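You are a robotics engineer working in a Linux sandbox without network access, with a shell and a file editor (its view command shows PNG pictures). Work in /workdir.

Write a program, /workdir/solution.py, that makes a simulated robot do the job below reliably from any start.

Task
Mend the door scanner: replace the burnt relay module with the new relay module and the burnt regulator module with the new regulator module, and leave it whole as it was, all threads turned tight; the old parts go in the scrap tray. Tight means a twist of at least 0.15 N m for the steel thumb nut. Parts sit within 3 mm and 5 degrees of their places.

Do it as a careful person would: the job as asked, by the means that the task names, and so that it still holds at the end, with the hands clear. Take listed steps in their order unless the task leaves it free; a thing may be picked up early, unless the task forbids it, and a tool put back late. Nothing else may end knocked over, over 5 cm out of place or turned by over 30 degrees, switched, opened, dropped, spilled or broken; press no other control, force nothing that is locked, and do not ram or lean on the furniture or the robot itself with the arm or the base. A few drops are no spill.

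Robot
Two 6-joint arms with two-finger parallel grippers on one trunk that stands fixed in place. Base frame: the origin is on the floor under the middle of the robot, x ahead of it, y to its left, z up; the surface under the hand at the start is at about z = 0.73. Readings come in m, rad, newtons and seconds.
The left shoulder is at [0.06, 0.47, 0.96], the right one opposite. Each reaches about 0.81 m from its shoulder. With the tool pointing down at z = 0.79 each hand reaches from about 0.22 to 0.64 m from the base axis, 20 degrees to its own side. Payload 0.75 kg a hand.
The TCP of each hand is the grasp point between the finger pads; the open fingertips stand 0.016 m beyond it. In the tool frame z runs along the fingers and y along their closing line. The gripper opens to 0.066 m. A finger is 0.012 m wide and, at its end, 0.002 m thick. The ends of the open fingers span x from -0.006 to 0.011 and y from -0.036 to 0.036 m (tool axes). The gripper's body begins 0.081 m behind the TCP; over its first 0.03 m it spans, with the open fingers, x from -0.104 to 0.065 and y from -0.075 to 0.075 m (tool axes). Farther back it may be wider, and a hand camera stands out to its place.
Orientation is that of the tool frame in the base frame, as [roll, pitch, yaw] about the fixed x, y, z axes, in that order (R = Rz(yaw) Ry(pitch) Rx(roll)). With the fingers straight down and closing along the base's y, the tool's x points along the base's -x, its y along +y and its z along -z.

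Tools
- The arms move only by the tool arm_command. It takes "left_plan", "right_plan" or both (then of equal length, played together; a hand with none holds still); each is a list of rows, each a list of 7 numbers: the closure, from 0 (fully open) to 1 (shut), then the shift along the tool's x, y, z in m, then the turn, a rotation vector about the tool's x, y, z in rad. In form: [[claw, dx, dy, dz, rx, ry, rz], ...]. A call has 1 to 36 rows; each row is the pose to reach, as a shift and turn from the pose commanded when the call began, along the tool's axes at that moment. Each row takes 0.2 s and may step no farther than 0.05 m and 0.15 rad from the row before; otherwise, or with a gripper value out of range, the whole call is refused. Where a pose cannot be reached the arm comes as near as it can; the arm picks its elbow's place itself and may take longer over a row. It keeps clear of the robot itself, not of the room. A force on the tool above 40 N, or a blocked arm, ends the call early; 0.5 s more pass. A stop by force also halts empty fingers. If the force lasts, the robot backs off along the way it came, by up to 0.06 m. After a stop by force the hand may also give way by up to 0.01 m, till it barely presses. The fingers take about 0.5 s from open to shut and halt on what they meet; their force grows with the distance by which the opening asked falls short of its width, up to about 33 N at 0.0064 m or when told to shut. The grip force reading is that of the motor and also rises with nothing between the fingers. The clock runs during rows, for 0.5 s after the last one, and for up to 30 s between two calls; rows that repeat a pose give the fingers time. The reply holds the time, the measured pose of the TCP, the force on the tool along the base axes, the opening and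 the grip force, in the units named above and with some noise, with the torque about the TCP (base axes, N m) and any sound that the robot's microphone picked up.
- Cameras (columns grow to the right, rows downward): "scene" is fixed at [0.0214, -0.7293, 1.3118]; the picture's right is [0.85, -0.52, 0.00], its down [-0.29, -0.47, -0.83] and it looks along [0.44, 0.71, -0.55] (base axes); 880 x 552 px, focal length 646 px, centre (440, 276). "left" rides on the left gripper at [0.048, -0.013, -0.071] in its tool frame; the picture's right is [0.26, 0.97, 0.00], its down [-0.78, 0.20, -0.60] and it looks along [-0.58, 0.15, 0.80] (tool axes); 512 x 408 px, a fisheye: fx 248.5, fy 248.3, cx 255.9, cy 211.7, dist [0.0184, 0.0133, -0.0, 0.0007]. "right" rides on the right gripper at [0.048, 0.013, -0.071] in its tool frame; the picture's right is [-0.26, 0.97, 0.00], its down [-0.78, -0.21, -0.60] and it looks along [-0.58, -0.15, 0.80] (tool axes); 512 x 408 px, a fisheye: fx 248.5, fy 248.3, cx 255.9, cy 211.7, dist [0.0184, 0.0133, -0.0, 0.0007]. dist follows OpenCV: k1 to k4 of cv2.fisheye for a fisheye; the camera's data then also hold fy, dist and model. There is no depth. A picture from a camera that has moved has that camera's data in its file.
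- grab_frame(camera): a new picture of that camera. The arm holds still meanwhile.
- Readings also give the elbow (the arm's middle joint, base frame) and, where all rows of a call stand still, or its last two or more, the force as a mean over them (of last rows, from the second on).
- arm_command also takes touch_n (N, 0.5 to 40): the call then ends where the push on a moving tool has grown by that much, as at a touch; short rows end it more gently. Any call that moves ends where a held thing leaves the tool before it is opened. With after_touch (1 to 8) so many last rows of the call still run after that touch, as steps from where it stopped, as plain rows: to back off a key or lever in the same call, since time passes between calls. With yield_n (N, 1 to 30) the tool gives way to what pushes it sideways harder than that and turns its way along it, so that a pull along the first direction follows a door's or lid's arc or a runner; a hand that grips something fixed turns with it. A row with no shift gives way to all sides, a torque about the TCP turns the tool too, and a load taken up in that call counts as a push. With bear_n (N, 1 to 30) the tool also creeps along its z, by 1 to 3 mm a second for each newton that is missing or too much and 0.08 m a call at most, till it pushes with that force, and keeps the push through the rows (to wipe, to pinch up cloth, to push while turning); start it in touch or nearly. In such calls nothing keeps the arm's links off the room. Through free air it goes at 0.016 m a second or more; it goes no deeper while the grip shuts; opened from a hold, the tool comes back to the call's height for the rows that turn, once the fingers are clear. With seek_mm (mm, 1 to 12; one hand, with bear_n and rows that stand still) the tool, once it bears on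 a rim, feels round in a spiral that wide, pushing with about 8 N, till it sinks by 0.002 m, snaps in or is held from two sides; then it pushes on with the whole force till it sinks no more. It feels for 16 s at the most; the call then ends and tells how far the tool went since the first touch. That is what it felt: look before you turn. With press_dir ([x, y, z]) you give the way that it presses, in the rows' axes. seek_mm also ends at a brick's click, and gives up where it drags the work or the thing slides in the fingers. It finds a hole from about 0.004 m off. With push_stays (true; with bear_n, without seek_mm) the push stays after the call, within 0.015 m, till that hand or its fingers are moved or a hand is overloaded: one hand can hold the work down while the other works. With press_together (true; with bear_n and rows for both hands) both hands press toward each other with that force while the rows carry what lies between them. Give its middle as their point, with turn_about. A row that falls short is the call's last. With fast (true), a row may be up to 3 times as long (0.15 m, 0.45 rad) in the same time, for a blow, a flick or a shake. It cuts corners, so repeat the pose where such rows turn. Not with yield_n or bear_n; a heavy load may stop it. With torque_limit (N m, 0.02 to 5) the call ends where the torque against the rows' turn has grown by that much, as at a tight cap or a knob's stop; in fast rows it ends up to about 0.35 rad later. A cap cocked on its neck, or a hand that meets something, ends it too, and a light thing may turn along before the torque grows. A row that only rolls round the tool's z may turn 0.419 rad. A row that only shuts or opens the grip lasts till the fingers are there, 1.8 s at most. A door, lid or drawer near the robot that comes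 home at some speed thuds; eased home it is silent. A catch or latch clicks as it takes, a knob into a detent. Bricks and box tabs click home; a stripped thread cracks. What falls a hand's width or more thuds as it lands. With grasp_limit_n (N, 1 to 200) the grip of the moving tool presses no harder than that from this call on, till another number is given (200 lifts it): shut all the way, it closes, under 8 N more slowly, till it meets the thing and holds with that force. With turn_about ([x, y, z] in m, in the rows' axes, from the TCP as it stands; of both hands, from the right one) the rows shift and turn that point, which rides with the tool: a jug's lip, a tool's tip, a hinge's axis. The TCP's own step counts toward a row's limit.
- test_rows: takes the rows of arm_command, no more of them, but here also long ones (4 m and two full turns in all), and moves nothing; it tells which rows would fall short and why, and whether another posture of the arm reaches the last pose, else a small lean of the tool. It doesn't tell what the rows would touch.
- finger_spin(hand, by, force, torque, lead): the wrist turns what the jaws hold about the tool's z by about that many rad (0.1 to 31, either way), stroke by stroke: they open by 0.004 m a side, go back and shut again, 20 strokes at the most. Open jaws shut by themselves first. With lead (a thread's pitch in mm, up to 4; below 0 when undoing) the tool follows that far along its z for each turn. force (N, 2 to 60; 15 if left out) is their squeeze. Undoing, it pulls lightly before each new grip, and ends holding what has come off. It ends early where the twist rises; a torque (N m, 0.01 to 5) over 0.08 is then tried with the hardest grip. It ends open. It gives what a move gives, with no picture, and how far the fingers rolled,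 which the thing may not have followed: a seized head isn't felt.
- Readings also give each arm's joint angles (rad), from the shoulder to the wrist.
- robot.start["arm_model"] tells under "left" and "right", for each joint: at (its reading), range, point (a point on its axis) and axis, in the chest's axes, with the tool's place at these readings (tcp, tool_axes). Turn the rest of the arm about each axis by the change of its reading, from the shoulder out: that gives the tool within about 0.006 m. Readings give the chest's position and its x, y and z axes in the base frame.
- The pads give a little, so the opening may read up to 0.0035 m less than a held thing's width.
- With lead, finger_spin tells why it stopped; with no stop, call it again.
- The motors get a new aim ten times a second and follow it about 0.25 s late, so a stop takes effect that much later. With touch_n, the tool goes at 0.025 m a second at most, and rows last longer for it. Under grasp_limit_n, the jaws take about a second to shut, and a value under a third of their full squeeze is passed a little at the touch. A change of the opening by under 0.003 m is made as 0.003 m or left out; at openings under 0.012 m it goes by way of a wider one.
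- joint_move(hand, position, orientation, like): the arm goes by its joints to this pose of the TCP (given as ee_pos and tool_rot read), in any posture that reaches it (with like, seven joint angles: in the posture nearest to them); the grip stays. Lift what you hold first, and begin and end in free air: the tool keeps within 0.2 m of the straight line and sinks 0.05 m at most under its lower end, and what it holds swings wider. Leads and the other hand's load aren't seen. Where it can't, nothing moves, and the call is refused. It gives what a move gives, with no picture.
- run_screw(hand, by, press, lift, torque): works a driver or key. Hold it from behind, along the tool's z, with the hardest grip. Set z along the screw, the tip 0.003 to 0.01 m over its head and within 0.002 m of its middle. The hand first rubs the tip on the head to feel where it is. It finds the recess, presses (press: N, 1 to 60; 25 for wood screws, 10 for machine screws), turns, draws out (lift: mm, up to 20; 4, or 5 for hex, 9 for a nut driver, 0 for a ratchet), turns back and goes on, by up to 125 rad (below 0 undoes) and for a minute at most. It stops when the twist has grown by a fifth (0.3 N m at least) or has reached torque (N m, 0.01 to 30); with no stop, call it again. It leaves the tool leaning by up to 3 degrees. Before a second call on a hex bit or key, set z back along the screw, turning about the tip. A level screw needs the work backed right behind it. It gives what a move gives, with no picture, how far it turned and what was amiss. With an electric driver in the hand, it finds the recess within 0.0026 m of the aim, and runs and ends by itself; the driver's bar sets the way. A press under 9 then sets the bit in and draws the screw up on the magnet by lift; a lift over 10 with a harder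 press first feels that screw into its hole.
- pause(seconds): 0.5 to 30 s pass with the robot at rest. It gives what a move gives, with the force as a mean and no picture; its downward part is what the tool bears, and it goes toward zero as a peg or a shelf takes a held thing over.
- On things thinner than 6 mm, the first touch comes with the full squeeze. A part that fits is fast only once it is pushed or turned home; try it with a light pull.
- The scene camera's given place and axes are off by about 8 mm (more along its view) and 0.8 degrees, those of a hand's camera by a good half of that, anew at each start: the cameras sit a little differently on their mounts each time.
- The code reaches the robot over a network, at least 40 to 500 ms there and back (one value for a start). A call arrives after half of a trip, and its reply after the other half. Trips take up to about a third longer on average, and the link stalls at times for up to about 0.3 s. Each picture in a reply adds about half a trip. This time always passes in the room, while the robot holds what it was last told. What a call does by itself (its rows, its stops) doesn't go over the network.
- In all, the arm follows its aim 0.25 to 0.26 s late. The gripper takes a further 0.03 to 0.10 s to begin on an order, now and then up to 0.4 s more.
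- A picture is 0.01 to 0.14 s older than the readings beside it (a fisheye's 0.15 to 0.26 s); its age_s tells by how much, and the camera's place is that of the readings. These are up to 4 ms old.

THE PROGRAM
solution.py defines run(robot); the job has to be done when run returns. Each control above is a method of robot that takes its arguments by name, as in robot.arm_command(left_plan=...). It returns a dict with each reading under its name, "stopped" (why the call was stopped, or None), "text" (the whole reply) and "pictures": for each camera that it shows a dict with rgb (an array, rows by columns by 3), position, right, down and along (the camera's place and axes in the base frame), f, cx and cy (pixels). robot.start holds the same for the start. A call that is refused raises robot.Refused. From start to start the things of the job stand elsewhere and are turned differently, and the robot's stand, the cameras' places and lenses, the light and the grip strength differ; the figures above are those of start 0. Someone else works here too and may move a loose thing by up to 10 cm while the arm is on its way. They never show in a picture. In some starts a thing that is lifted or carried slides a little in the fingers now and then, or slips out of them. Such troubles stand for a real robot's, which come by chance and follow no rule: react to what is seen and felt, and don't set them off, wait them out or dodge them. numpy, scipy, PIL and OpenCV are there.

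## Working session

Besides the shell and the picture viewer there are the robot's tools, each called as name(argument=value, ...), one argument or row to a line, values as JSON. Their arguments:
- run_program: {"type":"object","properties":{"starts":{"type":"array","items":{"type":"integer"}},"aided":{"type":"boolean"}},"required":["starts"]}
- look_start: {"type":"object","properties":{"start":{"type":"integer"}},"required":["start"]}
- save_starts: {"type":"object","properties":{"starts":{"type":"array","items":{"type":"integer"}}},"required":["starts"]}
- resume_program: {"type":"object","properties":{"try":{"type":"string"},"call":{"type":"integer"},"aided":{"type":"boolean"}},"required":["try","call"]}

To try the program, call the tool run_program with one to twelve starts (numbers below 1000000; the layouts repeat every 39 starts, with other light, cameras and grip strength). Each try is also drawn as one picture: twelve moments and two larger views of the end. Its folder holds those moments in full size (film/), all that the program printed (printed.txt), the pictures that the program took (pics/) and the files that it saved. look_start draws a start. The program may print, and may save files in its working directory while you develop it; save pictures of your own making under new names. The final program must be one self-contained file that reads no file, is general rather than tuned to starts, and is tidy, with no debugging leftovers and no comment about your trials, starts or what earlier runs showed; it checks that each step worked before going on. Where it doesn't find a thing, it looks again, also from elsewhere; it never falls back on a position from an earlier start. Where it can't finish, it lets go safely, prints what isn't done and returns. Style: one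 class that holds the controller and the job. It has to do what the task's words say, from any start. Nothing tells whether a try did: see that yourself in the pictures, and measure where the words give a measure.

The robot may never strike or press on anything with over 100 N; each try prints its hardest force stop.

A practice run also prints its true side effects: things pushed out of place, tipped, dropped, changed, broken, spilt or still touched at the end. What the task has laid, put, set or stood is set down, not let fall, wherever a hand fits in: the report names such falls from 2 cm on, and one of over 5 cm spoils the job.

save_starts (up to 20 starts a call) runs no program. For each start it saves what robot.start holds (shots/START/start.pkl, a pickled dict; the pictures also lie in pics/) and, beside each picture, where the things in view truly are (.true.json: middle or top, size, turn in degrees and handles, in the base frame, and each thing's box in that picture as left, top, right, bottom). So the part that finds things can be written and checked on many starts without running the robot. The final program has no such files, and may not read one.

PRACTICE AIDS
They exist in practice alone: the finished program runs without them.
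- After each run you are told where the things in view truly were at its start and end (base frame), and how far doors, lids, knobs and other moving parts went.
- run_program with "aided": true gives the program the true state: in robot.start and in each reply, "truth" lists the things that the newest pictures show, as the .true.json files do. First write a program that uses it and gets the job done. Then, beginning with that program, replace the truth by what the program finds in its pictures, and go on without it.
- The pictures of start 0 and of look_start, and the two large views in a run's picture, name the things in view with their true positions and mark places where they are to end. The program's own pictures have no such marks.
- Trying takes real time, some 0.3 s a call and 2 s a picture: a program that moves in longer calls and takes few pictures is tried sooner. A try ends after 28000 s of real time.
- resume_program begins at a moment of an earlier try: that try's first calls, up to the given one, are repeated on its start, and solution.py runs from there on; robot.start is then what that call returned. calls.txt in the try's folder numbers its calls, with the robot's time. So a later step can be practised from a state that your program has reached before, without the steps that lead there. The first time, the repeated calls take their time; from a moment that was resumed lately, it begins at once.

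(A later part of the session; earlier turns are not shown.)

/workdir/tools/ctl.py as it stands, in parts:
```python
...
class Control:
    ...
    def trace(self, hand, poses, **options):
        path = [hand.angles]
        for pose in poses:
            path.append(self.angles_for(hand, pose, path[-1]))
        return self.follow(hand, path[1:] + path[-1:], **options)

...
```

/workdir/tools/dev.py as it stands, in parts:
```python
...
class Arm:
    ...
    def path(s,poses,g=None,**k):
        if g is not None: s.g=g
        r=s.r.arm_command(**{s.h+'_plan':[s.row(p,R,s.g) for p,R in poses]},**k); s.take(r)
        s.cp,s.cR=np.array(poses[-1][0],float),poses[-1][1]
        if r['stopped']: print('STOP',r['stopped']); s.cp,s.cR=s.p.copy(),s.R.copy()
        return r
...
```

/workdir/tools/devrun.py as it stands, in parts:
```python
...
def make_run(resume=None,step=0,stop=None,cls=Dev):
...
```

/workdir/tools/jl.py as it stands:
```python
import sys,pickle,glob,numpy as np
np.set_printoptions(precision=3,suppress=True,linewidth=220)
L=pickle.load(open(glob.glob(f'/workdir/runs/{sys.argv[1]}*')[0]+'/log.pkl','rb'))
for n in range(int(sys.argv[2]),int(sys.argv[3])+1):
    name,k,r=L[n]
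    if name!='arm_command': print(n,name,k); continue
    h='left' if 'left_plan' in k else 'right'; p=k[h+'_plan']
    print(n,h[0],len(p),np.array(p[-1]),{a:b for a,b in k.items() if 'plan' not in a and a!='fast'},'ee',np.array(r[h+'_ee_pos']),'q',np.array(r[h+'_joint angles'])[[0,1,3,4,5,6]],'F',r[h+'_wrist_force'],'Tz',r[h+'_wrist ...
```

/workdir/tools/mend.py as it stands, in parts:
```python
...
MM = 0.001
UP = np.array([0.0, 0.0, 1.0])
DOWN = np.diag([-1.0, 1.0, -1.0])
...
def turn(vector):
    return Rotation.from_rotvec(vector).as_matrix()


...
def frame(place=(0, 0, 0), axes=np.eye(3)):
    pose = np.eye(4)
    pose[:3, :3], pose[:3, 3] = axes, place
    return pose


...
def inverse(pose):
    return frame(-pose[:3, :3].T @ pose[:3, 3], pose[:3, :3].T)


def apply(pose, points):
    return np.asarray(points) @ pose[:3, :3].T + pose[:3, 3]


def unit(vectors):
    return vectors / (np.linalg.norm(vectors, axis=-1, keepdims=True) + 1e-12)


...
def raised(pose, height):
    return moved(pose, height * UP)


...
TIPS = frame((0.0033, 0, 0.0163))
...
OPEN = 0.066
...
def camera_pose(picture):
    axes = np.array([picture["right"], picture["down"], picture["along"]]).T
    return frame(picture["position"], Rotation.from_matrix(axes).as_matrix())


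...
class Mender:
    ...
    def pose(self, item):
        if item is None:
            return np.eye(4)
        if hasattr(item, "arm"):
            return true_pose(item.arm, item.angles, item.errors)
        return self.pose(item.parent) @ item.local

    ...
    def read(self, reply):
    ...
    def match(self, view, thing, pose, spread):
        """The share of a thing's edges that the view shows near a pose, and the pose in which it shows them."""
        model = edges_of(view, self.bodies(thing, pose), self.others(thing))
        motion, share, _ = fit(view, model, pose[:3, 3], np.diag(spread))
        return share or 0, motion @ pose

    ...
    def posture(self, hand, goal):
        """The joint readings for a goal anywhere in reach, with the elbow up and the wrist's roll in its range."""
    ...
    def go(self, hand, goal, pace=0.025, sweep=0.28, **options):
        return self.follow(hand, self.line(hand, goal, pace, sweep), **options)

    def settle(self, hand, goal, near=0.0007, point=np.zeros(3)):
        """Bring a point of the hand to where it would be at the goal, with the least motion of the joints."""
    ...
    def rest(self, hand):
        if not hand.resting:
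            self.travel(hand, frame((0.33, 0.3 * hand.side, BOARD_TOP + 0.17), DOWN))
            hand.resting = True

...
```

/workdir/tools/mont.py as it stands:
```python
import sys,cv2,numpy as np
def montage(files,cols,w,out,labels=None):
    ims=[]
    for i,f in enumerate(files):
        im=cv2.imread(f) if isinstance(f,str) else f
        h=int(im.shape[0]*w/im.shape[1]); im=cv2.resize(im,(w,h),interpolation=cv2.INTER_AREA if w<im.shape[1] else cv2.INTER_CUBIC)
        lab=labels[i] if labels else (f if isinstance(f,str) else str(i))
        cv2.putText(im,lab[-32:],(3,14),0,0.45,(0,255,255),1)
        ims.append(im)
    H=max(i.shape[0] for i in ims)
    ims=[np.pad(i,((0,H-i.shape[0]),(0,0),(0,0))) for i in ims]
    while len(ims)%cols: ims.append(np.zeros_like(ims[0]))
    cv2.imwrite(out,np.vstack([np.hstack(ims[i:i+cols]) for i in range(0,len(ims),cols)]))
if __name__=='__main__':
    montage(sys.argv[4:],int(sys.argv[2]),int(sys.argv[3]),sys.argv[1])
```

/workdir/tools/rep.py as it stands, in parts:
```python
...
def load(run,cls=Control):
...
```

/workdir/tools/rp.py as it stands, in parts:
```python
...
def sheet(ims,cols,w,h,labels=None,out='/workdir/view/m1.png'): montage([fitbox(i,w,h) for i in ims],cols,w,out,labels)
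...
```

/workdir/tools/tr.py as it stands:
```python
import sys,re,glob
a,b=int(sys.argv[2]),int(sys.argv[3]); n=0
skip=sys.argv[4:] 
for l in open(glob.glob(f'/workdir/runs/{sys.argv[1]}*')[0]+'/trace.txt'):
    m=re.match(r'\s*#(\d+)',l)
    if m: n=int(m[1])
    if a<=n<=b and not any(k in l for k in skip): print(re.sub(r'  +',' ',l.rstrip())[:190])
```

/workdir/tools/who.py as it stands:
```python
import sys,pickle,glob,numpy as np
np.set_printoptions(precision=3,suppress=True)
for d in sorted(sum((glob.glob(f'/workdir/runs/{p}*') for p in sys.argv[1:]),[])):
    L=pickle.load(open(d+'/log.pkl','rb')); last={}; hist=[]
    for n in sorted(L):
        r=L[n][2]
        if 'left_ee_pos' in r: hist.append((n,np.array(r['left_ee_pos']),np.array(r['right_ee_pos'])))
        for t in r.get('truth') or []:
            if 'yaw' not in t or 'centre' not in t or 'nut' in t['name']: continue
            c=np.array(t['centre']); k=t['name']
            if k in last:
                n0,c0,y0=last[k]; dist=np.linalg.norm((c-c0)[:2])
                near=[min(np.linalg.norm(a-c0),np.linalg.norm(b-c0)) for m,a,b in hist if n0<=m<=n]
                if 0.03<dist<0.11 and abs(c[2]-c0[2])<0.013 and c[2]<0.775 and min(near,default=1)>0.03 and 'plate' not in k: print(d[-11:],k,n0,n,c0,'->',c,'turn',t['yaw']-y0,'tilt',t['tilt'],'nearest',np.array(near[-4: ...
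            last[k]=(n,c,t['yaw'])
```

```bash
cd /workdir && python3 tools/who.py 027 028 029 030 2>&1 | cut -c1-200| tail -60;  python3 tools/tr.py 030_start33 305 375; python3 tools/jl.py 030_start33 318 340
```

```text
/027_start1 new relay module 23 24 [0.325 0.13  0.753] -> [0.343 0.074 0.753] turn 25.0 tilt 0 nearest [0.241 0.074]
/027_start3 scanner cover 564 565 [ 0.497 -0.108  0.768] -> [ 0.48  -0.013  0.768] turn 1.0 tilt 0 nearest [0.145 0.078]
/027_start5 new relay module 792 793 [0.372 0.032 0.764] -> [0.415 0.068 0.765] turn 1.0 tilt 1 nearest [0.043 0.056]
/027_start5 new regulator module 792 793 [ 0.37  -0.025  0.764] -> [0.415 0.011 0.765] turn 1.0 tilt 1 nearest [0.04  0.084]
/027_start6 new relay module 149 150 [0.466 0.191 0.753] -> [0.444 0.263 0.753] turn -329.0 tilt 0 nearest [0.142]
/027_start6 new relay module 772 773 [0.37  0.03  0.764] -> [0.468 0.065 0.774] turn 0.0 tilt 0 nearest [0.039 0.108]
/027_start6 new regulator module 772 773 [ 0.369 -0.027  0.764] -> [0.467 0.008 0.774] turn 0.0 tilt 0 nearest [0.051 0.13 ]
/027_start8 new relay module 792 793 [0.376 0.034 0.766] -> [0.47  0.061 0.774] turn 3.0 tilt 0 nearest [0.049 0.1  ]
/027_start8 new regulator module 792 793 [ 0.372 -0.023  0.766] -> [0.469 0.004 0.774] turn 3.0 tilt 0 nearest [0.041 0.115]
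028_start10 scanner cover 530 531 [0.496 0.104 0.768] -> [0.512 0.007 0.768] turn 1.0 tilt 0 nearest [0.146 0.073]
028_start11 new relay module 257 258 [0.418 0.171 0.753] -> [0.45  0.242 0.753] turn -14.0 tilt 0 nearest [0.14]
028_start11 new relay module 703 704 [0.364 0.033 0.765] -> [0.418 0.011 0.772] turn 2.0 tilt 1 nearest [0.047 0.089]
028_start11 new regulator module 703 704 [ 0.362 -0.024  0.766] -> [ 0.418 -0.046  0.772] turn 2.0 tilt 1 nearest [0.039 0.07 ]
028_start12 new relay module 836 837 [0.358 0.03  0.764] -> [ 0.411 -0.033  0.764] turn 0.0 tilt 1 nearest [0.041 0.109]
028_start12 new regulator module 836 837 [ 0.358 -0.027  0.765] -> [ 0.411 -0.09   0.764] turn 0.0 tilt 1 nearest [0.042 0.07 ]
028_start15 new regulator module 388 389 [0.29  0.267 0.753] -> [0.281 0.17  0.753] turn 14.0 tilt 0 nearest [0.069]
028_start15 new relay module 721 722 [0.367 0.033 0.766] -> [0.415 0.064 0.77 ] turn -4.0 tilt 1 nearest [0.044 0.06 ]
028_start15 new regulator module 721 722 [ 0.371 -0.024  0.766] -> [0.415 0.007 0.769] turn -4.0 tilt 1 nearest [0.038 0.079]
028_start19 new relay module 797 798 [0.371 0.033 0.764] -> [0.469 0.067 0.773] turn 3.0 tilt 0 nearest [0.041 0.106]
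028_start19 new regulator module 797 798 [ 0.368 -0.024  0.764] -> [0.469 0.01  0.773] turn 3.0 tilt 0 nearest [0.044 0.127]
029_start27 new relay module 738 739 [0.371 0.037 0.765] -> [0.467 0.064 0.773] turn 0.0 tilt 1 nearest [0.04  0.102]
029_start27 new regulator module 738 739 [ 0.371 -0.02   0.764] -> [0.468 0.007 0.773] turn 0.0 tilt 1 nearest [0.043 0.118]
029_start29 new regulator module 453 454 [0.302 0.348 0.753] -> [0.361 0.342 0.753] turn -30.0 tilt 0 nearest [0.188 0.072]
029_start29 new regulator module 773 774 [ 0.376 -0.026  0.764] -> [0.466 0.006 0.774] turn -6.0 tilt 0 nearest [0.051 0.125]
029_start31 new relay module 335 336 [0.267 0.012 0.753] -> [ 0.294 -0.052  0.753] turn 4.0 tilt 0 nearest [0.349 0.074]
030_start32 scanner cover 485 486 [0.493 0.103 0.768] -> [0.49  0.019 0.768] turn 1.0 tilt 0 nearest [0.141 0.072]
030_start32 new relay module 703 704 [0.368 0.031 0.765] -> [0.468 0.064 0.773] turn 3.0 tilt 0 nearest [0.044 0.104]
030_start32 new regulator module 703 704 [ 0.365 -0.026  0.765] -> [0.468 0.007 0.773] turn 3.0 tilt 0 nearest [0.039 0.122]
030_start33 coil board 515 516 [0.502 0.157 0.748] -> [0.539 0.112 0.748] turn -1.0 tilt 0 nearest [0.225 0.078]
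030_start33 new relay module 794 795 [0.365 0.03  0.768] -> [0.422 0.013 0.774] turn 1.0 tilt 0 nearest [0.039 0.08 ]
030_start34 new relay module 759 760 [0.374 0.028 0.765] -> [0.466 0.063 0.774] turn 1.0 tilt 0 nearest [0.04  0.103]
030_start34 new regulator module 759 760 [ 0.373 -0.029  0.764] -> [0.466 0.006 0.774] turn 1.0 tilt 0 nearest [0.048 0.125]
030_start36 new relay module 893 894 [0.369 0.028 0.767] -> [ 0.41  -0.033  0.764] turn 2.0 tilt 1 nearest [0.042 0.104]
030_start36 new regulator module 893 894 [ 0.367 -0.029  0.767] -> [ 0.411 -0.09   0.764] turn 2.0 tilt 1 nearest [0.042 0.063]
030_start38 coil board 514 515 [0.494 0.113 0.748] -> [0.481 0.207 0.748] turn 1.0 tilt 0 nearest [0.19  0.074]
030_start38 new regulator module 806 807 [ 0.361 -0.03   0.765] -> [ 0.422 -0.045  0.774] turn 4.0 tilt 0 nearest [0.043 0.075]
#306 see l clamp: ok 0.7 d[0.7 0.3 0.1][-0. 0. 0.1] (267.6,141.3,0.0|0.2,t0.0) err[-4.4 -2.7 0.5] dyaw 1.2 tilt 0
#306 ===== STEP 9 scrap ['burnt relay', 0.033] t=503
#306 look_over right [ 0.3 -0.3 0.7] 0.13 0
#309 see r scrap tray: ok 0.68 d[-0.2 1.4 -1.3][ 0.1 0. -0.1] (335.3,-316.4,0.0|1.2,t0.0) err[ 6.3 -1.4 0. ] dyaw 1.2 tilt 0
#309 pull right left burnt relay
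#309 hold_down left 0.078
#313 see l scanner: ok 0.67 d[0. 0.5 0.3][-0. -0. -0.] (365.9,2.3,0.0|0.9,t0.0) err[-1.1 0.3 0.5] dyaw 0.9 tilt 0
#315 settle l 2 calls miss[0.9 0.5 0.3][-0.1 0.2 0.3]
#318 pick right burnt relay (2.0,0.0,-725.8|-90.0,t25.8)
#321 see r scanner: ok 0.6 d[ 0.3 -0.2 0.5][-0. 0. -0.] (366.2,2.2,0.0|0.8,t0.0) err[-0.8 -0.8 0.5] dyaw 0.8 tilt 0
#323 see r scanner: ok 0.57 d[-0.3 -0.5 0.5][-0.1 0.1 -0.1] (366.0,1.9,0.0|0.8,t0.0) err[-1. -1.1 0.5] dyaw 0.8 tilt 0
#331 settle r 8 calls miss[ 1.3 -1.7 -0.3][ 0. 0.3 -0.1]
#338 settle r 7 calls miss[-2.2 5.1 7. ][ 0.8 -0.1 -0.1]
#339 grip r 0 () -> 25.0
Trouble: the fingers missed the burnt relay
#339 free_hands
#340 grip r 43 () -> 42.9
#342 grip l 57 () -> 56.9
#349 seek []
#349 look_over right [ 0.3 -0.3 0.7] 0.13 0
#351 see r scrap tray: ok 0.68 d[ 0.1 0. -0.1][-0. 0. -0.] (335.1,-316.2,0.0|1.2,t0.0) err[ 6.1 -1.2 0. ] dyaw 1.2 tilt 0
#351 pull right left burnt relay
#351 hold_down left 0.078
#355 see l scanner: ok 0.71 d[-0.3 0.3 0.2][-0. -0. 0.1] (365.7,2.2,0.0|0.8,t0.0) err[-1.3 -0.8 0.5] dyaw 0.8 tilt 0
#357 settle l 2 calls miss[ 0.1 0.2 -0.1][ 0.1 -0.1 -0.3]
#360 pick right burnt relay (2.0,0.0,-725.8|-90.0,t25.8)
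#363 see r scanner: ok 0.64 d[0.1 0. 0.5][-0.1 0. -0.1] (365.9,2.3,0.0|0.8,t0.0) err[-1.1 -0.7 0.5] dyaw 0.8 tilt 0
#365 see r scanner: ok 0.62 d[ 0.2 -0.4 0.4][-0.1 0.1 -0.1] (366.3,2.1,0.0|0.7,t0.0) err[-0.7 -0.9 0.5] dyaw 0.7 tilt 0
#366 settle r 1 calls miss[ 0.2 -0.7 0.6][ 0.1 0.2 -0.2]
#373 settle r 7 calls miss[-0.4 -0.9 -1.2][ 0.1 0.1 -0.1]
#374 grip r 0 () -> 14.4
 #375 HEARD pop
318 l 3 [ 0.136 -0.008  0.005  0.006 -0.015 -0.019  0.002] {} ee [0.367 0.089 0.763] q [0.77  0.625 1.799 0.707 0.476 1.791] F [1.4, -1.8, 18.0] Tz 0.08 w 0.0569 
319 r 8 [ 0.479 -0.026  0.183  0.058 -0.247  0.101  0.873] {} ee [ 0.351 -0.118  0.873] q [0.82  0.349 1.765 0.185 0.833 1.553] F [-3.0, -3.1, 0.6] Tz 0.08 w 0.0339 
320 r 8 [ 0.479  0.082  0.09   0.075 -0.047  0.181  0.687] {} ee [0.368 0.02  0.831] q [0.929 0.71  1.33  0.34  0.771 2.253] F [-3.7, -5.2, 1.4] Tz 0.08 w 0.0339 
321 grab_frame {'camera': 'right'}
322 r 4 [ 0.479 -0.016 -0.     0.03   0.001  0.008  0.002] {} ee [0.37  0.021 0.801] q [0.923 0.761 1.349 0.391 0.696 2.194] F [0.5, 0.7, 1.1] Tz 0.05 w 0.0339 
323 grab_frame {'camera': 'right'}
324 r 4 [ 0.479 -0.009 -0.003  0.02   0.002 -0.002 -0.003] {} ee [0.366 0.022 0.781] q [0.93  0.801 1.351 0.412 0.66  2.168] F [-2.1, -1.5, 4.6] Tz 0.03 w 0.0339 
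325 r 2 [ 0.479 -0.002  0.002  0.    -0.004 -0.004  0.002] {} ee [0.366 0.023 0.78 ] q [0.932 0.803 1.351 0.408 0.656 2.169] F [-4.2, -3.4, 6.0] Tz -0.09 w 0.0335 
326 r 2 [ 0.479  0.003  0.002 -0.005 -0.009  0.007  0.002] {} ee [0.366 0.023 0.78 ] q [0.932 0.803 1.351 0.407 0.656 2.169] F [-3.6, -3.3, 1.1] Tz -0.12 w 0.0339 
327 r 2 [ 0.479 -0.001  0.001  0.    -0.001 -0.001  0.003] {} ee [0.366 0.022 0.779] q [0.932 0.803 1.351 0.4   0.656 2.178] F [-1.4, 1.4, 3.3] Tz -0.05 w 0.0335 
328 r 2 [ 0.479 -0.001 -0.    -0.     0.001 -0.003  0.003] {} ee [0.366 0.022 0.78 ] q [0.932 0.803 1.351 0.401 0.656 2.18 ] F [-2.3, -1.1, 3.6] Tz -0.08 w 0.0335 
329 r 2 [ 0.479 -0.     0.001  0.    -0.002  0.001 -0.001] {} ee [0.366 0.022 0.78 ] q [0.932 0.803 1.351 0.405 0.656 2.176] F [-0.3, 2.8, 2.7] Tz 0.01 w 0.0335 
330 r 2 [ 0.479 -0.001  0.     0.    -0.    -0.     0.   ] {} ee [0.367 0.022 0.78 ] q [0.932 0.803 1.351 0.403 0.654 2.178] F [1.0, 3.0, 2.1] Tz -0.04 w 0.0335 
331 r 2 [ 0.479 -0.001 -0.    -0.     0.001 -0.002  0.001] {} ee [0.367 0.022 0.779] q [0.932 0.803 1.353 0.403 0.653 2.176] F [0.6, 5.3, 4.0] Tz -0.1 w 0.0335 
332 r 2 [ 0.479 -0.003  0.001  0.007  0.001 -0.003  0.001] {} ee [0.367 0.023 0.779] q [0.932 0.803 1.354 0.401 0.648 2.182] F [-5.2, -2.4, 7.7] Tz -0.2 w 0.0335 
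333 r 2 [ 0.479 -0.001 -0.     0.001  0.002 -0.003 -0.001] {} ee [0.367 0.023 0.779] q [0.932 0.803 1.354 0.4   0.646 2.183] F [-4.5, -2.8, 9.4] Tz -0.2 w 0.0331 
334 r 2 [ 0.479 -0.001 -0.     0.001  0.001 -0.003 -0.002] {} ee [0.367 0.023 0.779] q [0.934 0.803 1.354 0.398 0.646 2.183] F [-6.9, -5.0, 8.3] Tz -0.27 w 0.0331 
335 r 2 [ 0.479 -0.     0.001  0.001 -0.001  0.     0.001] {} ee [0.367 0.023 0.779] q [0.934 0.803 1.353 0.398 0.646 2.182] F [-7.1, -4.6, 9.5] Tz -0.26 w 0.0331 
336 r 2 [ 0.479 -0.001  0.     0.001  0.001 -0.001  0.001] {} ee [0.366 0.023 0.778] q [0.935 0.806 1.353 0.4   0.646 2.175] F [-7.2, -5.2, 11.3] Tz -0.23 w 0.0331 
337 r 2 [ 0.479 -0.003 -0.001  0.001  0.003 -0.004  0.011] {} ee [0.366 0.02  0.771] q [0.932 0.817 1.354 0.396 0.646 2.183] F [0.5, 1.0, 0.9] Tz -0.05 w 0.0339 
338 r 2 [ 0.479  0.014  0.006 -0.014 -0.018  0.027 -0.015] {} ee [0.37  0.016 0.769] q [0.92  0.819 1.356 0.407 0.651 2.162] F [-0.7, 1.7, -2.9] Tz -0.02 w 0.0339 
339 r 2 [ 1.  0.  0. -0.  0.  0.  0.] {'grasp_limit_n': 200} ee [0.366 0.017 0.769] q [0.927 0.819 1.356 0.398 0.658 2.171] F [-1.1, 1.3, -0.5] Tz 0.12 w 0.025 
340 r 2 [ 0.348  0.     0.    -0.     0.     0.     0.   ] {'grasp_limit_n': 200} ee [0.373 0.013 0.77 ] q [0.913 0.819 1.354 0.407 0.656 2.162] F [0.6, -0.1, -2.0] Tz 0.04 w 0.0429 
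```

```bash
cd /workdir && cp tools/mend.py backup/mend_030.py && grep STEP runs/029_start31/trace.txt | head -6 && cat > tools/exp1.py <<'E'
from devrun import *
import cv2
class Exp(Dev):
    def mend(s):
        L,R=s.hands
        s.rest(R)
        L.opening=0.03
        spot=np.array([0.44,0.40,0.730])
        for yaw,lean in [(np.pi/2,0),(np.pi/2,0.6),(np.pi/2,0.8),(np.pi/2,0.95),(np.pi/2,1.1),(np.pi/2,0),(np.pi/2,-0.6),(np.pi/2,-0.8),(np.pi/2,-0.95),(np.pi/2,-1.1),(np.pi/2,0)]:
            g=frame(spot,turn(yaw*UP)@turn((0,lean,0))@DOWN)
            print('q',s.posture(L,raised(g,0.03)).round(2).tolist())
            s.go(L,raised(s.pose(L),0.75+0.08-s.pose(L)[2,3]))
            s.go(L,raised(g,0.09)); s.settle(L,raised(g,0.07),near=0.002)
            lag=L.reading[2,3]-L.command[2,3]
            c=L.command
            r=s.read(s.robot.arm_command(left_plan=[[1-L.opening/OPEN,*( (TIPS@inverse(c)@raised(c,-0.0025*k)@inverse(TIPS))[:3,3].tolist()),0,0,0] for k in range(1,35)],touch_n=5))
            L.command=L.reading
            p=s.pose(L)
            s.troubles.append(f"lean {lean} x_up {p[2,0]:.2f} true lean {np.degrees(np.arccos(-p[2,2])):.1f} tips over table {1e3*(p[2,3]-0.730):.1f} F {L.force} {(r['stopped'] or '')[:20]} q {L.angles.round(2).tolist()}")
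        s.go(L,raised(s.pose(L),0.1))
        eye=np.array([0.0214,-0.7293,1.3118]); at=np.array([0.38,-0.3,0.92]); d=unit(at+[0,0,0.08]-eye)
        side=unit(np.cross(d,UP)); down=np.cross(d,side)
        R.opening=OPEN
        for k,ax in enumerate([np.c_[side,np.cross(down,side),down],np.c_[d,np.cross(down,d),down],np.c_[-d,np.cross(down,-d),down]]):
            g=frame(at,ax); s.go(R,g); s.settle(R,g,near=0.002)
            pic=s.robot.grab_frame(camera='scene')['pictures']['scene']
            pickle.dump((pic,s.pose(R),R.angles),open(f'side{k}.pkl','wb'))
E
cat > solution.py <<'E'
import sys; sys.path.insert(0,'/workdir/tools')
from exp1 import *
run=make_run(resume='029_start31',step=4,cls=Exp)
E
```

```text
#0 ===== STEP 0 survey [] t=0
#23 ===== STEP 1 bring_scanner [] t=38
#63 ===== STEP 2 calibrate ['left'] t=90
#74 ===== STEP 3 calibrate ['right'] t=108
#84 ===== STEP 4 take_off_nut ['left nut'] t=124
#162 ===== STEP 5 take_off_nut ['right nut'] t=268
```

resume_program(
  try="029_start31",
  call=84,
  aided=true,
)

```text
start 31: the program ran to its end; ended at 266 s after 60 calls; force stops 0; side effects: door plate was pushed out of place; picture: runs/031_start31/film.png
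truly, at the start (base frame, m): scanner cover middle [0.418, -0.115, 0.774], turned -90.0 degrees; new relay module middle [0.267, 0.012, 0.753], turned 111.0 degrees; new regulator module middle [0.408, 0.11, 0.753], turned -52.0 degrees; steel thumb nut middle [0.418, -0.049, 0.808], turned -90.0 degrees; steel thumb nut middle [0.418, -0.181, 0.808], turned -90.0 degrees; door scrap top [0.329, -0.415, 0.745], turned -90.0 degrees; scanner back plate middle [0.418, -0.115, 0.776], turned -90.0 degrees; grey project board middle [0.406, -0.115, 0.735], turned -90.0 degrees; scrap tray middle [0.329, -0.415, 0.755], turned -90.0 degrees; leaflet middle [0.676, -0.115, 0.863], turned -90.0 degrees
truly, at the end (base frame, m): scanner cover middle [0.371, 0.0, 0.774], turned -89.0 degrees; new relay module middle [0.267, 0.012, 0.753], turned 111.0 degrees; new regulator module middle [0.274, 0.096, 0.753], turned -93.0 degrees; steel thumb nut middle [0.37, 0.066, 0.808], turned -89.0 degrees; steel thumb nut middle [0.373, -0.066, 0.808], turned -89.0 degrees; door scrap top [0.329, -0.415, 0.745], turned -90.0 degrees; scrap tray middle [0.329, -0.415, 0.755], turned -90.0 degrees; grey project board middle [0.406, -0.115, 0.735], turned -90.0 degrees; blue plug middle [0.424, 0.642, 0.736], turned 90.0 degrees; scanner back plate middle [0.371, 0.0, 0.776], turned -89.0 degrees; leaflet middle [0.676, -0.115, 0.863], turned -90.0 degrees
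SUMMARY
lean 0 x_up 0.02 true lean 1.1 tips over table -0.8 F [0.7, -0.4, 3.1] stopped in row 32 (l q [-0.14, 0.58, 1.87, -0.09, 0.72, -1.67]
lean 0.6 x_up 0.57 true lean 34.8 tips over table 3.0 F [-2.2, 0.0, 2.9] stopped in row 29 (l q [0.16, 0.67, 1.89, -0.86, 0.92, -0.78]
lean 0.8 x_up 0.72 true lean 46.4 tips over table 4.1 F [-1.4, 1.2, 2.8] stopped in row 29 (l q [0.24, 0.76, 1.83, -0.99, 1.08, -0.61]
lean 0.95 x_up 0.82 true lean 54.8 tips over table 21.8 F [0.1, -0.2, 4.3] stopped in row 23 (l q [0.28, 0.79, 1.79, -1.06, 1.22, -0.57]
lean 1.1 x_up 0.89 true lean 63.2 tips over table 43.4 F [-1.1, -0.4, 4.0] stopped in row 14 (l q [0.32, 0.82, 1.76, -1.11, 1.37, -0.53]
lean 0 x_up 0.00 true lean 0.4 tips over table -0.9 F [-2.0, 0.2, 0.2] stopped in row 31 (l q [-0.14, 0.57, 1.89, -0.07, 0.71, -1.68]
lean -0.6 x_up -0.56 true lean 34.4 tips over table 2.6 F [-1.4, -0.4, 2.8] stopped in row 29 (l q [-0.42, 0.72, 1.73, 0.56, 1.09, -2.39]
lean -0.8 x_up -0.72 true lean 45.8 tips over table 3.6 F [-1.7, -0.6, 2.0] stopped in row 29 (l q [-0.49, 0.83, 1.63, 0.66, 1.27, -2.49]
lean -0.95 x_up -0.81 true lean 54.4 tips over table 4.5 F [-2.3, -0.3, 2.2] stopped in row 29 (l q [-0.54, 0.91, 1.56, 0.74, 1.39, -2.54]
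lean -1.1 x_up -0.89 true lean 63.0 tips over table 20.4 F [-1.1, -1.0, 3.1] stopped in row 23 (l q [-0.56, 0.96, 1.5, 0.8, 1.55, -2.56]
lean 0 x_up 0.01 true lean 0.5 tips over table -1.1 F [0.4, -0.6, 5.2] stopped in row 30 (l q [-0.14, 0.57, 1.89, -0.07, 0.71, -1.68]
END calls 144 time 265.6 cpu 0.9296185260000001
```

```bash
cd /workdir && cat > tools/t4.py <<'E'
import sys; sys.path.insert(0,'/workdir/tools')
from rp import *
ims=[]
for k in range(3):
    pic,pose,q=pickle.load(open(f'/workdir/runs/031_start31/side{k}.pkl','rb'))
    cam=camera_pose(pic); S=3
    im=cv2.resize(pic['rgb'][:,:,::-1],None,fx=S,fy=S,interpolation=cv2.INTER_CUBIC)
    im=(255*(im/255.)**0.6).astype(np.uint8)
    def px(p):
        c=apply(inverse(cam)@pose,np.array(p)*MM); return (c[:2]/c[2]*pic['f']+[pic['cx'],pic['cy']]+0.5)*S
    ax=0 if k==0 else 1
    for a in range(-120,121,20):
        for z in range(-220,1,20):
            p=[0,0,z]; p[ax]=a
            cv2.circle(im,tuple(px(p).astype(int)),2 if a%100 or z%100 else 4,(0,0,255),-1)
    c=px([0,0,-100]).astype(int); ims.append(im[max(0,c[1]-420):c[1]+380,c[0]-400:c[0]+400])
sheet(ims,3,600,600)
E
python3 tools/t4.py
```

```text
(no output)
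```

View /workdir/view/m1.png

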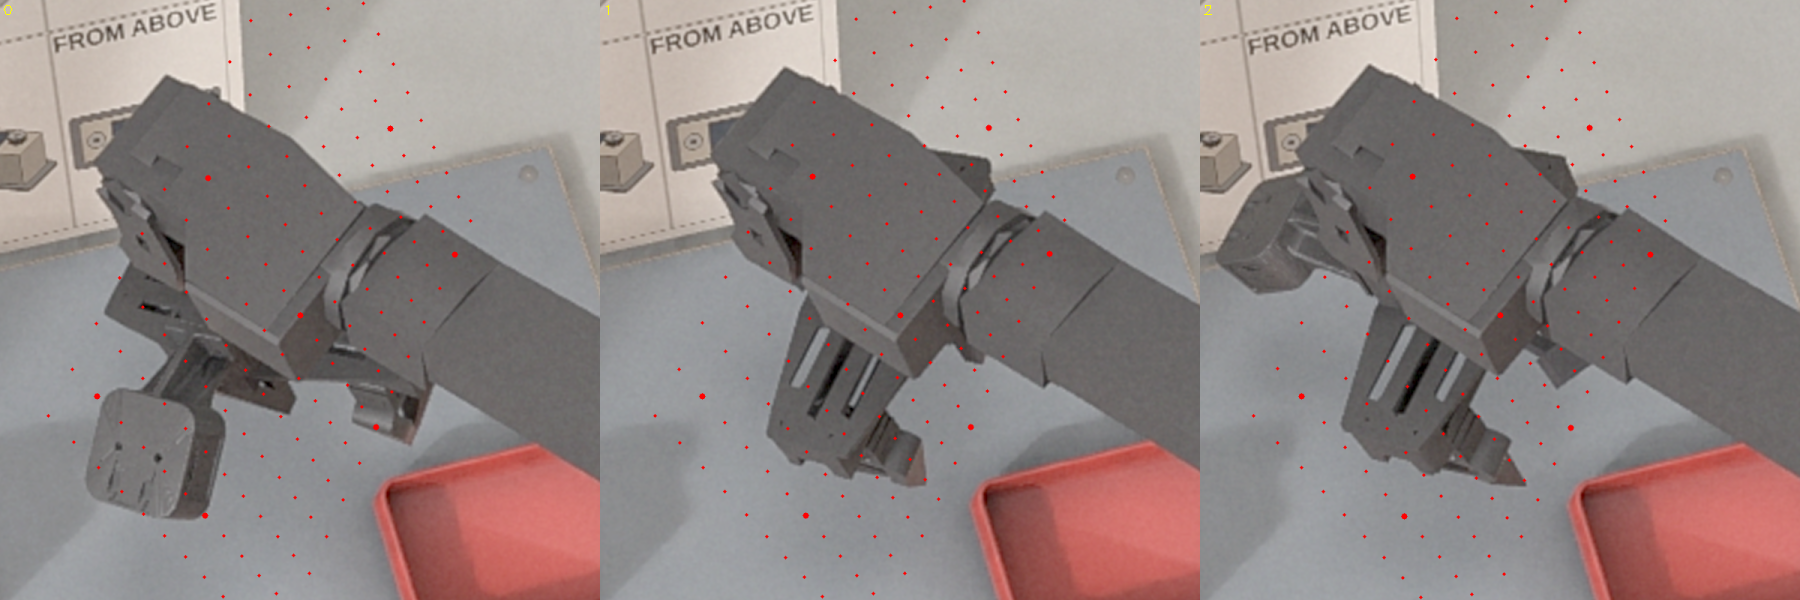

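```bash
cd /workdir
cat > tools/mkset.py <<'E'
"""collect (view, bodies, others) samples of correct sightings"""
import sys; sys.path.insert(0,'/workdir/tools')
from rp import *
rng=np.random.default_rng(0); out=[]
for d in sorted(glob.glob('/workdir/runs/02[789]_*')+glob.glob('/workdir/runs/030_*')):
    name=os.path.basename(d)
    if not os.path.exists(d+'/snaps.pkl'): continue
    rows=[]
    for l in open(d+'/trace.txt'):
        m=re.match(r'#(\d+) +see [lr] ([a-z ]+): (ok|NO) ([\d.]+) .*err\[(.*?)\]',l)
        if m and np.abs(np.array(m[5].split(),float)).max()<9: rows.append((int(m[1]),m[2],float(m[4])))
    if not rows: continue
    rows=list({(n,t):(n,t,s) for n,t,s in rows}.values())
    low=sorted(rows,key=lambda r:r[2])[:5]
    by={}
    for r in rng.permutation(len(rows)): by.setdefault(rows[r][1],rows[r])
    for n,t,s in set(low+list(by.values())): out.append((name,n,t,s))
pickle.dump(out,open('/workdir/tools/set1.pkl','wb')); print(len(out))
for r in sorted(out,key=lambda r:r[3])[:50]: print(r)
E
python3 tools/mkset.py; sed -i 's#glob.glob(f./workdir/runs/{name}\*.)\[0\]#(glob.glob(f"/workdir/runs/{name}") or glob.glob(f"/workdir/runs/{name}*"))[0]#' tools/rp.py; grep -n "s.dir=" tools/rp.py; python3 tools/jl.py 027_start7 1 1 >/dev/null; grep -n "Trouble\|STOPPED" runs/027_start7/trace.txt | head -20
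```

```text
443
('027_start6', 542, 'scanner', 0.02)
('027_start7', 287, 'right nut', 0.13)
('028_start19', 350, 'burnt relay', 0.14)
('027_start3', 341, 'burnt relay', 0.16)
('027_start6', 336, 'burnt relay', 0.17)
('028_start12', 331, 'burnt relay', 0.17)
('029_start28', 289, 'scanner', 0.2)
('030_start34', 554, 'scanner', 0.23)
('028_start9', 323, 'burnt relay', 0.26)
('028_start17', 315, 'burnt relay', 0.27)
('028_start22', 430, 'clamp', 0.27)
('029_start30', 356, 'burnt relay', 0.27)
('028_start13', 310, 'burnt relay', 0.31)
('028_start20', 341, 'burnt relay', 0.32)
('029_start27', 295, 'burnt relay', 0.32)
('030_start37', 563, 'scanner', 0.33)
('028_start15', 311, 'burnt relay', 0.34)
('028_start24', 643, 'left nut', 0.35)
('029_start28', 36, 'new relay', 0.35)
('029_start28', 23, 'new relay', 0.35)
('030_start32', 520, 'scanner', 0.35)
('028_start12', 230, 'right nut', 0.36)
('028_start20', 469, 'scanner', 0.36)
('028_start22', 471, 'clamp', 0.36)
('028_start24', 651, 'left nut', 0.36)
('028_start24', 611, 'left nut', 0.36)
('029_start28', 50, 'new relay', 0.36)
('027_start1', 674, 'right nut', 0.37)
('027_start3', 235, 'right nut', 0.37)
('029_start29', 369, 'burnt relay', 0.37)
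('027_start1', 667, 'right nut', 0.38)
('027_start1', 238, 'right nut', 0.38)
('028_start17', 456, 'clamp', 0.38)
('028_start21', 340, 'burnt relay', 0.38)
('028_start24', 617, 'left nut', 0.38)
('029_start26', 323, 'new relay', 0.38)
('029_start30', 586, 'scanner', 0.38)
('028_start24', 634, 'left nut', 0.39)
('029_start27', 556, 'scanner', 0.39)
('029_start28', 52, 'new relay', 0.4)
('030_start35', 470, 'clamp', 0.4)
('030_start38', 587, 'scanner', 0.4)
('027_start1', 162, 'left nut', 0.41)
('027_start1', 574, 'left nut', 0.41)
('027_start3', 765, 'right nut', 0.41)
('027_start5', 688, 'right nut', 0.41)
('027_start5', 326, 'burnt relay', 0.41)
('027_start6', 678, 'right nut', 0.41)
('028_start20', 471, 'scanner', 0.41)
('029_start27', 458, 'clamp', 0.41)
10:        s.dir=(glob.glob(f"/workdir/runs/{name}") or glob.glob(f"/workdir/runs/{name}*"))[0]
126:   #145 STOPPED stopped in row 8 (left hand): the held thing left the tool; the commanded pose is now the measured one
127:Trouble: the left hand was stopped: stopped in row 8 (left hand): the held thing left the tool; the commanded pose is now the measured one
204:Trouble: can't find the left nut
440:Trouble: the clamp doesn't go on
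517:Trouble: the left nut isn't where it was
562:   #779 STOPPED stopped in row 2 (left hand): the force on the tool passed its limit at 40 N (the readings are from after the stop); the commanded pose is now the measured one
563:Trouble: the left hand was stopped: stopped in row 2 (left hand): the force on the tool passed its limit at 40 N (the readings are from after the stop); the commanded pose is now the measured one
573:Trouble: the fingers missed the left nut
578:   #811 STOPPED stopped in row 19 (left hand): the arm was blocked (arm near the robot's body); the commanded pose is now the measured one
579:Trouble: the left hand was stopped: stopped in row 19 (left hand): the arm was blocked (arm near the robot's body); the commanded pose is now the measured one
582:Trouble: row 1 steps farther than a row can; nothing moved
586:Trouble: row 1 steps farther than a row can; nothing moved
589:Trouble: row 1 steps farther than a row can; nothing moved
592:Trouble: row 1 steps farther than a row can; nothing moved
595:Trouble: row 1 steps farther than a row can; nothing moved
598:Trouble: row 1 steps farther than a row can; nothing moved
```

```bash
cd /workdir && python3 tools/tr.py 027_start7 795 830 match; python3 tools/jl.py 027_start7 806 816; python3 tools/rp.py 028_start19 3 350:burnt\ relay 350; cp view/m1.png view/m2.png;  python3 tools/rp.py 029_start28 3 36:new\ relay 23:new\ relay 50:new\ relay
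```

```text
#797 settle l 8 calls miss[ 3.2 -9.3 3.3][19.2 7.6 0. ]
#805 settle l 8 calls miss[ 60.2 -156.8 -11.9][23.2 9. -0.4]
#806 grip l 0 () -> 0.0
Trouble: the fingers missed the left nut
#806 free_hands
#807 grip l 18 () -> 17.9
#810 seek []
#810 pick left left nut (0.0,0.0,-737.0|0.0,t0.0)
 #811 STOPPED stopped in row 19 (left hand): the arm was blocked (arm near the robot's body); the commanded pose is now the measured one
Trouble: the left hand was stopped: stopped in row 19 (left hand): the arm was blocked (arm near the robot's body); the commanded pose is now the measured one
#811 free_hands
#812 grip l 42 () -> 42.1
Trouble: row 1 steps farther than a row can; nothing moved
#812 ===== STEP 17 f [] t=1200
#812 free_hands
#813 grip l 42 () -> 42.1
Trouble: row 1 steps farther than a row can; nothing moved
#813 free_hands
#814 grip l 42 () -> 42.1
Trouble: row 1 steps farther than a row can; nothing moved
#814 free_hands
#815 grip l 42 () -> 42.1
Trouble: row 1 steps farther than a row can; nothing moved
#815 free_hands
#816 grip l 42 () -> 42.1
Trouble: row 1 steps farther than a row can; nothing moved
#816 free_hands
#817 grip l 42 () -> 42.1
Trouble: row 1 steps farther than a row can; nothing moved
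Not done: screw the left nut tight; screw the right nut tight; put the scanner back in its place
806 l 2 [ 1. -0. -0. -0. -0. -0.  0.] {'grasp_limit_n': 200} ee [ 0.251 -0.003  0.772] q [ 1.19   0.607  1.785 -0.031  0.305  0.063] F [3.0, -4.9, -2.9] Tz 0.07 w 0.0 
807 l 2 [ 0.727 -0.    -0.    -0.    -0.    -0.     0.   ] {'grasp_limit_n': 200} ee [ 0.251 -0.002  0.772] q [ 1.192  0.607  1.785 -0.033  0.311  0.066] F [-0.4, 2.5, -0.2] Tz -0.01 w 0.0179 
808 l 5 [ 0.727 -0.091 -0.002 -0.033 -0.004 -0.029 -0.013] {} ee [ 0.275 -0.063  0.844] q [ 1.192  0.62   1.471 -0.024  0.574  0.059] F [0.0, -1.3, -0.9] Tz 0.02 w 0.0179 
809 l 9 [ 0.727 -0.028  0.141 -0.14  -0.169  0.167 -0.663] {} ee [0.389 0.032 0.98 ] q [ 0.937  0.482  1.178 -0.033  1.19   0.487] F [-3.4, 4.9, -2.3] Tz -0.01 w 0.0179 
810 l 9 [ 0.727 -0.021  0.193 -0.094 -0.151  0.155 -0.444] {} ee [0.476 0.211 1.046] q [0.555 0.431 1.012 0.002 1.634 0.548] F [0.0, -0.2, -2.9] Tz 0.01 w 0.0179 
811 l 21 [ 0.37   0.295 -0.104  0.225  0.174 -0.107  1.189] {} ee [0.223 0.109 0.831] q [1.14  0.253 2.1   0.028 0.534 0.052] F [1.3, -3.1, -3.5] Tz 0.03 w 0.0421 stopped in row 19 (left hand):
812 l 2 [ 0.362 -0.     0.    -0.     0.     0.     0.   ] {'grasp_limit_n': 200} ee [0.223 0.109 0.831] q [1.14  0.253 2.1   0.028 0.534 0.052] F [0.9, -2.5, -2.0] Tz 0.0 w 0.0421 
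813 l 2 [ 0.362 -0.     0.    -0.     0.     0.     0.   ] {'grasp_limit_n': 200} ee [0.223 0.109 0.831] q [1.14  0.251 2.1   0.028 0.534 0.052] F [0.6, -2.7, -3.7] Tz 0.02 w 0.0421 
814 l 2 [ 0.362 -0.     0.    -0.     0.     0.     0.   ] {'grasp_limit_n': 200} ee [0.223 0.109 0.832] q [1.138 0.251 2.1   0.028 0.534 0.052] F [0.7, -1.6, -3.3] Tz 0.04 w 0.0421 
815 l 2 [ 0.362 -0.     0.    -0.     0.     0.     0.   ] {'grasp_limit_n': 200} ee [0.223 0.109 0.832] q [1.138 0.251 2.1   0.028 0.534 0.052] F [0.4, -1.9, -2.4] Tz 0.05 w 0.0421 
816 l 2 [ 0.362 -0.     0.    -0.     0.     0.     0.   ] {'grasp_limit_n': 200} ee [0.223 0.109 0.832] q [1.138 0.251 2.1   0.028 0.534 0.052] F [0.3, -2.5, -3.6] Tz 0.0 w 0.0421 
```

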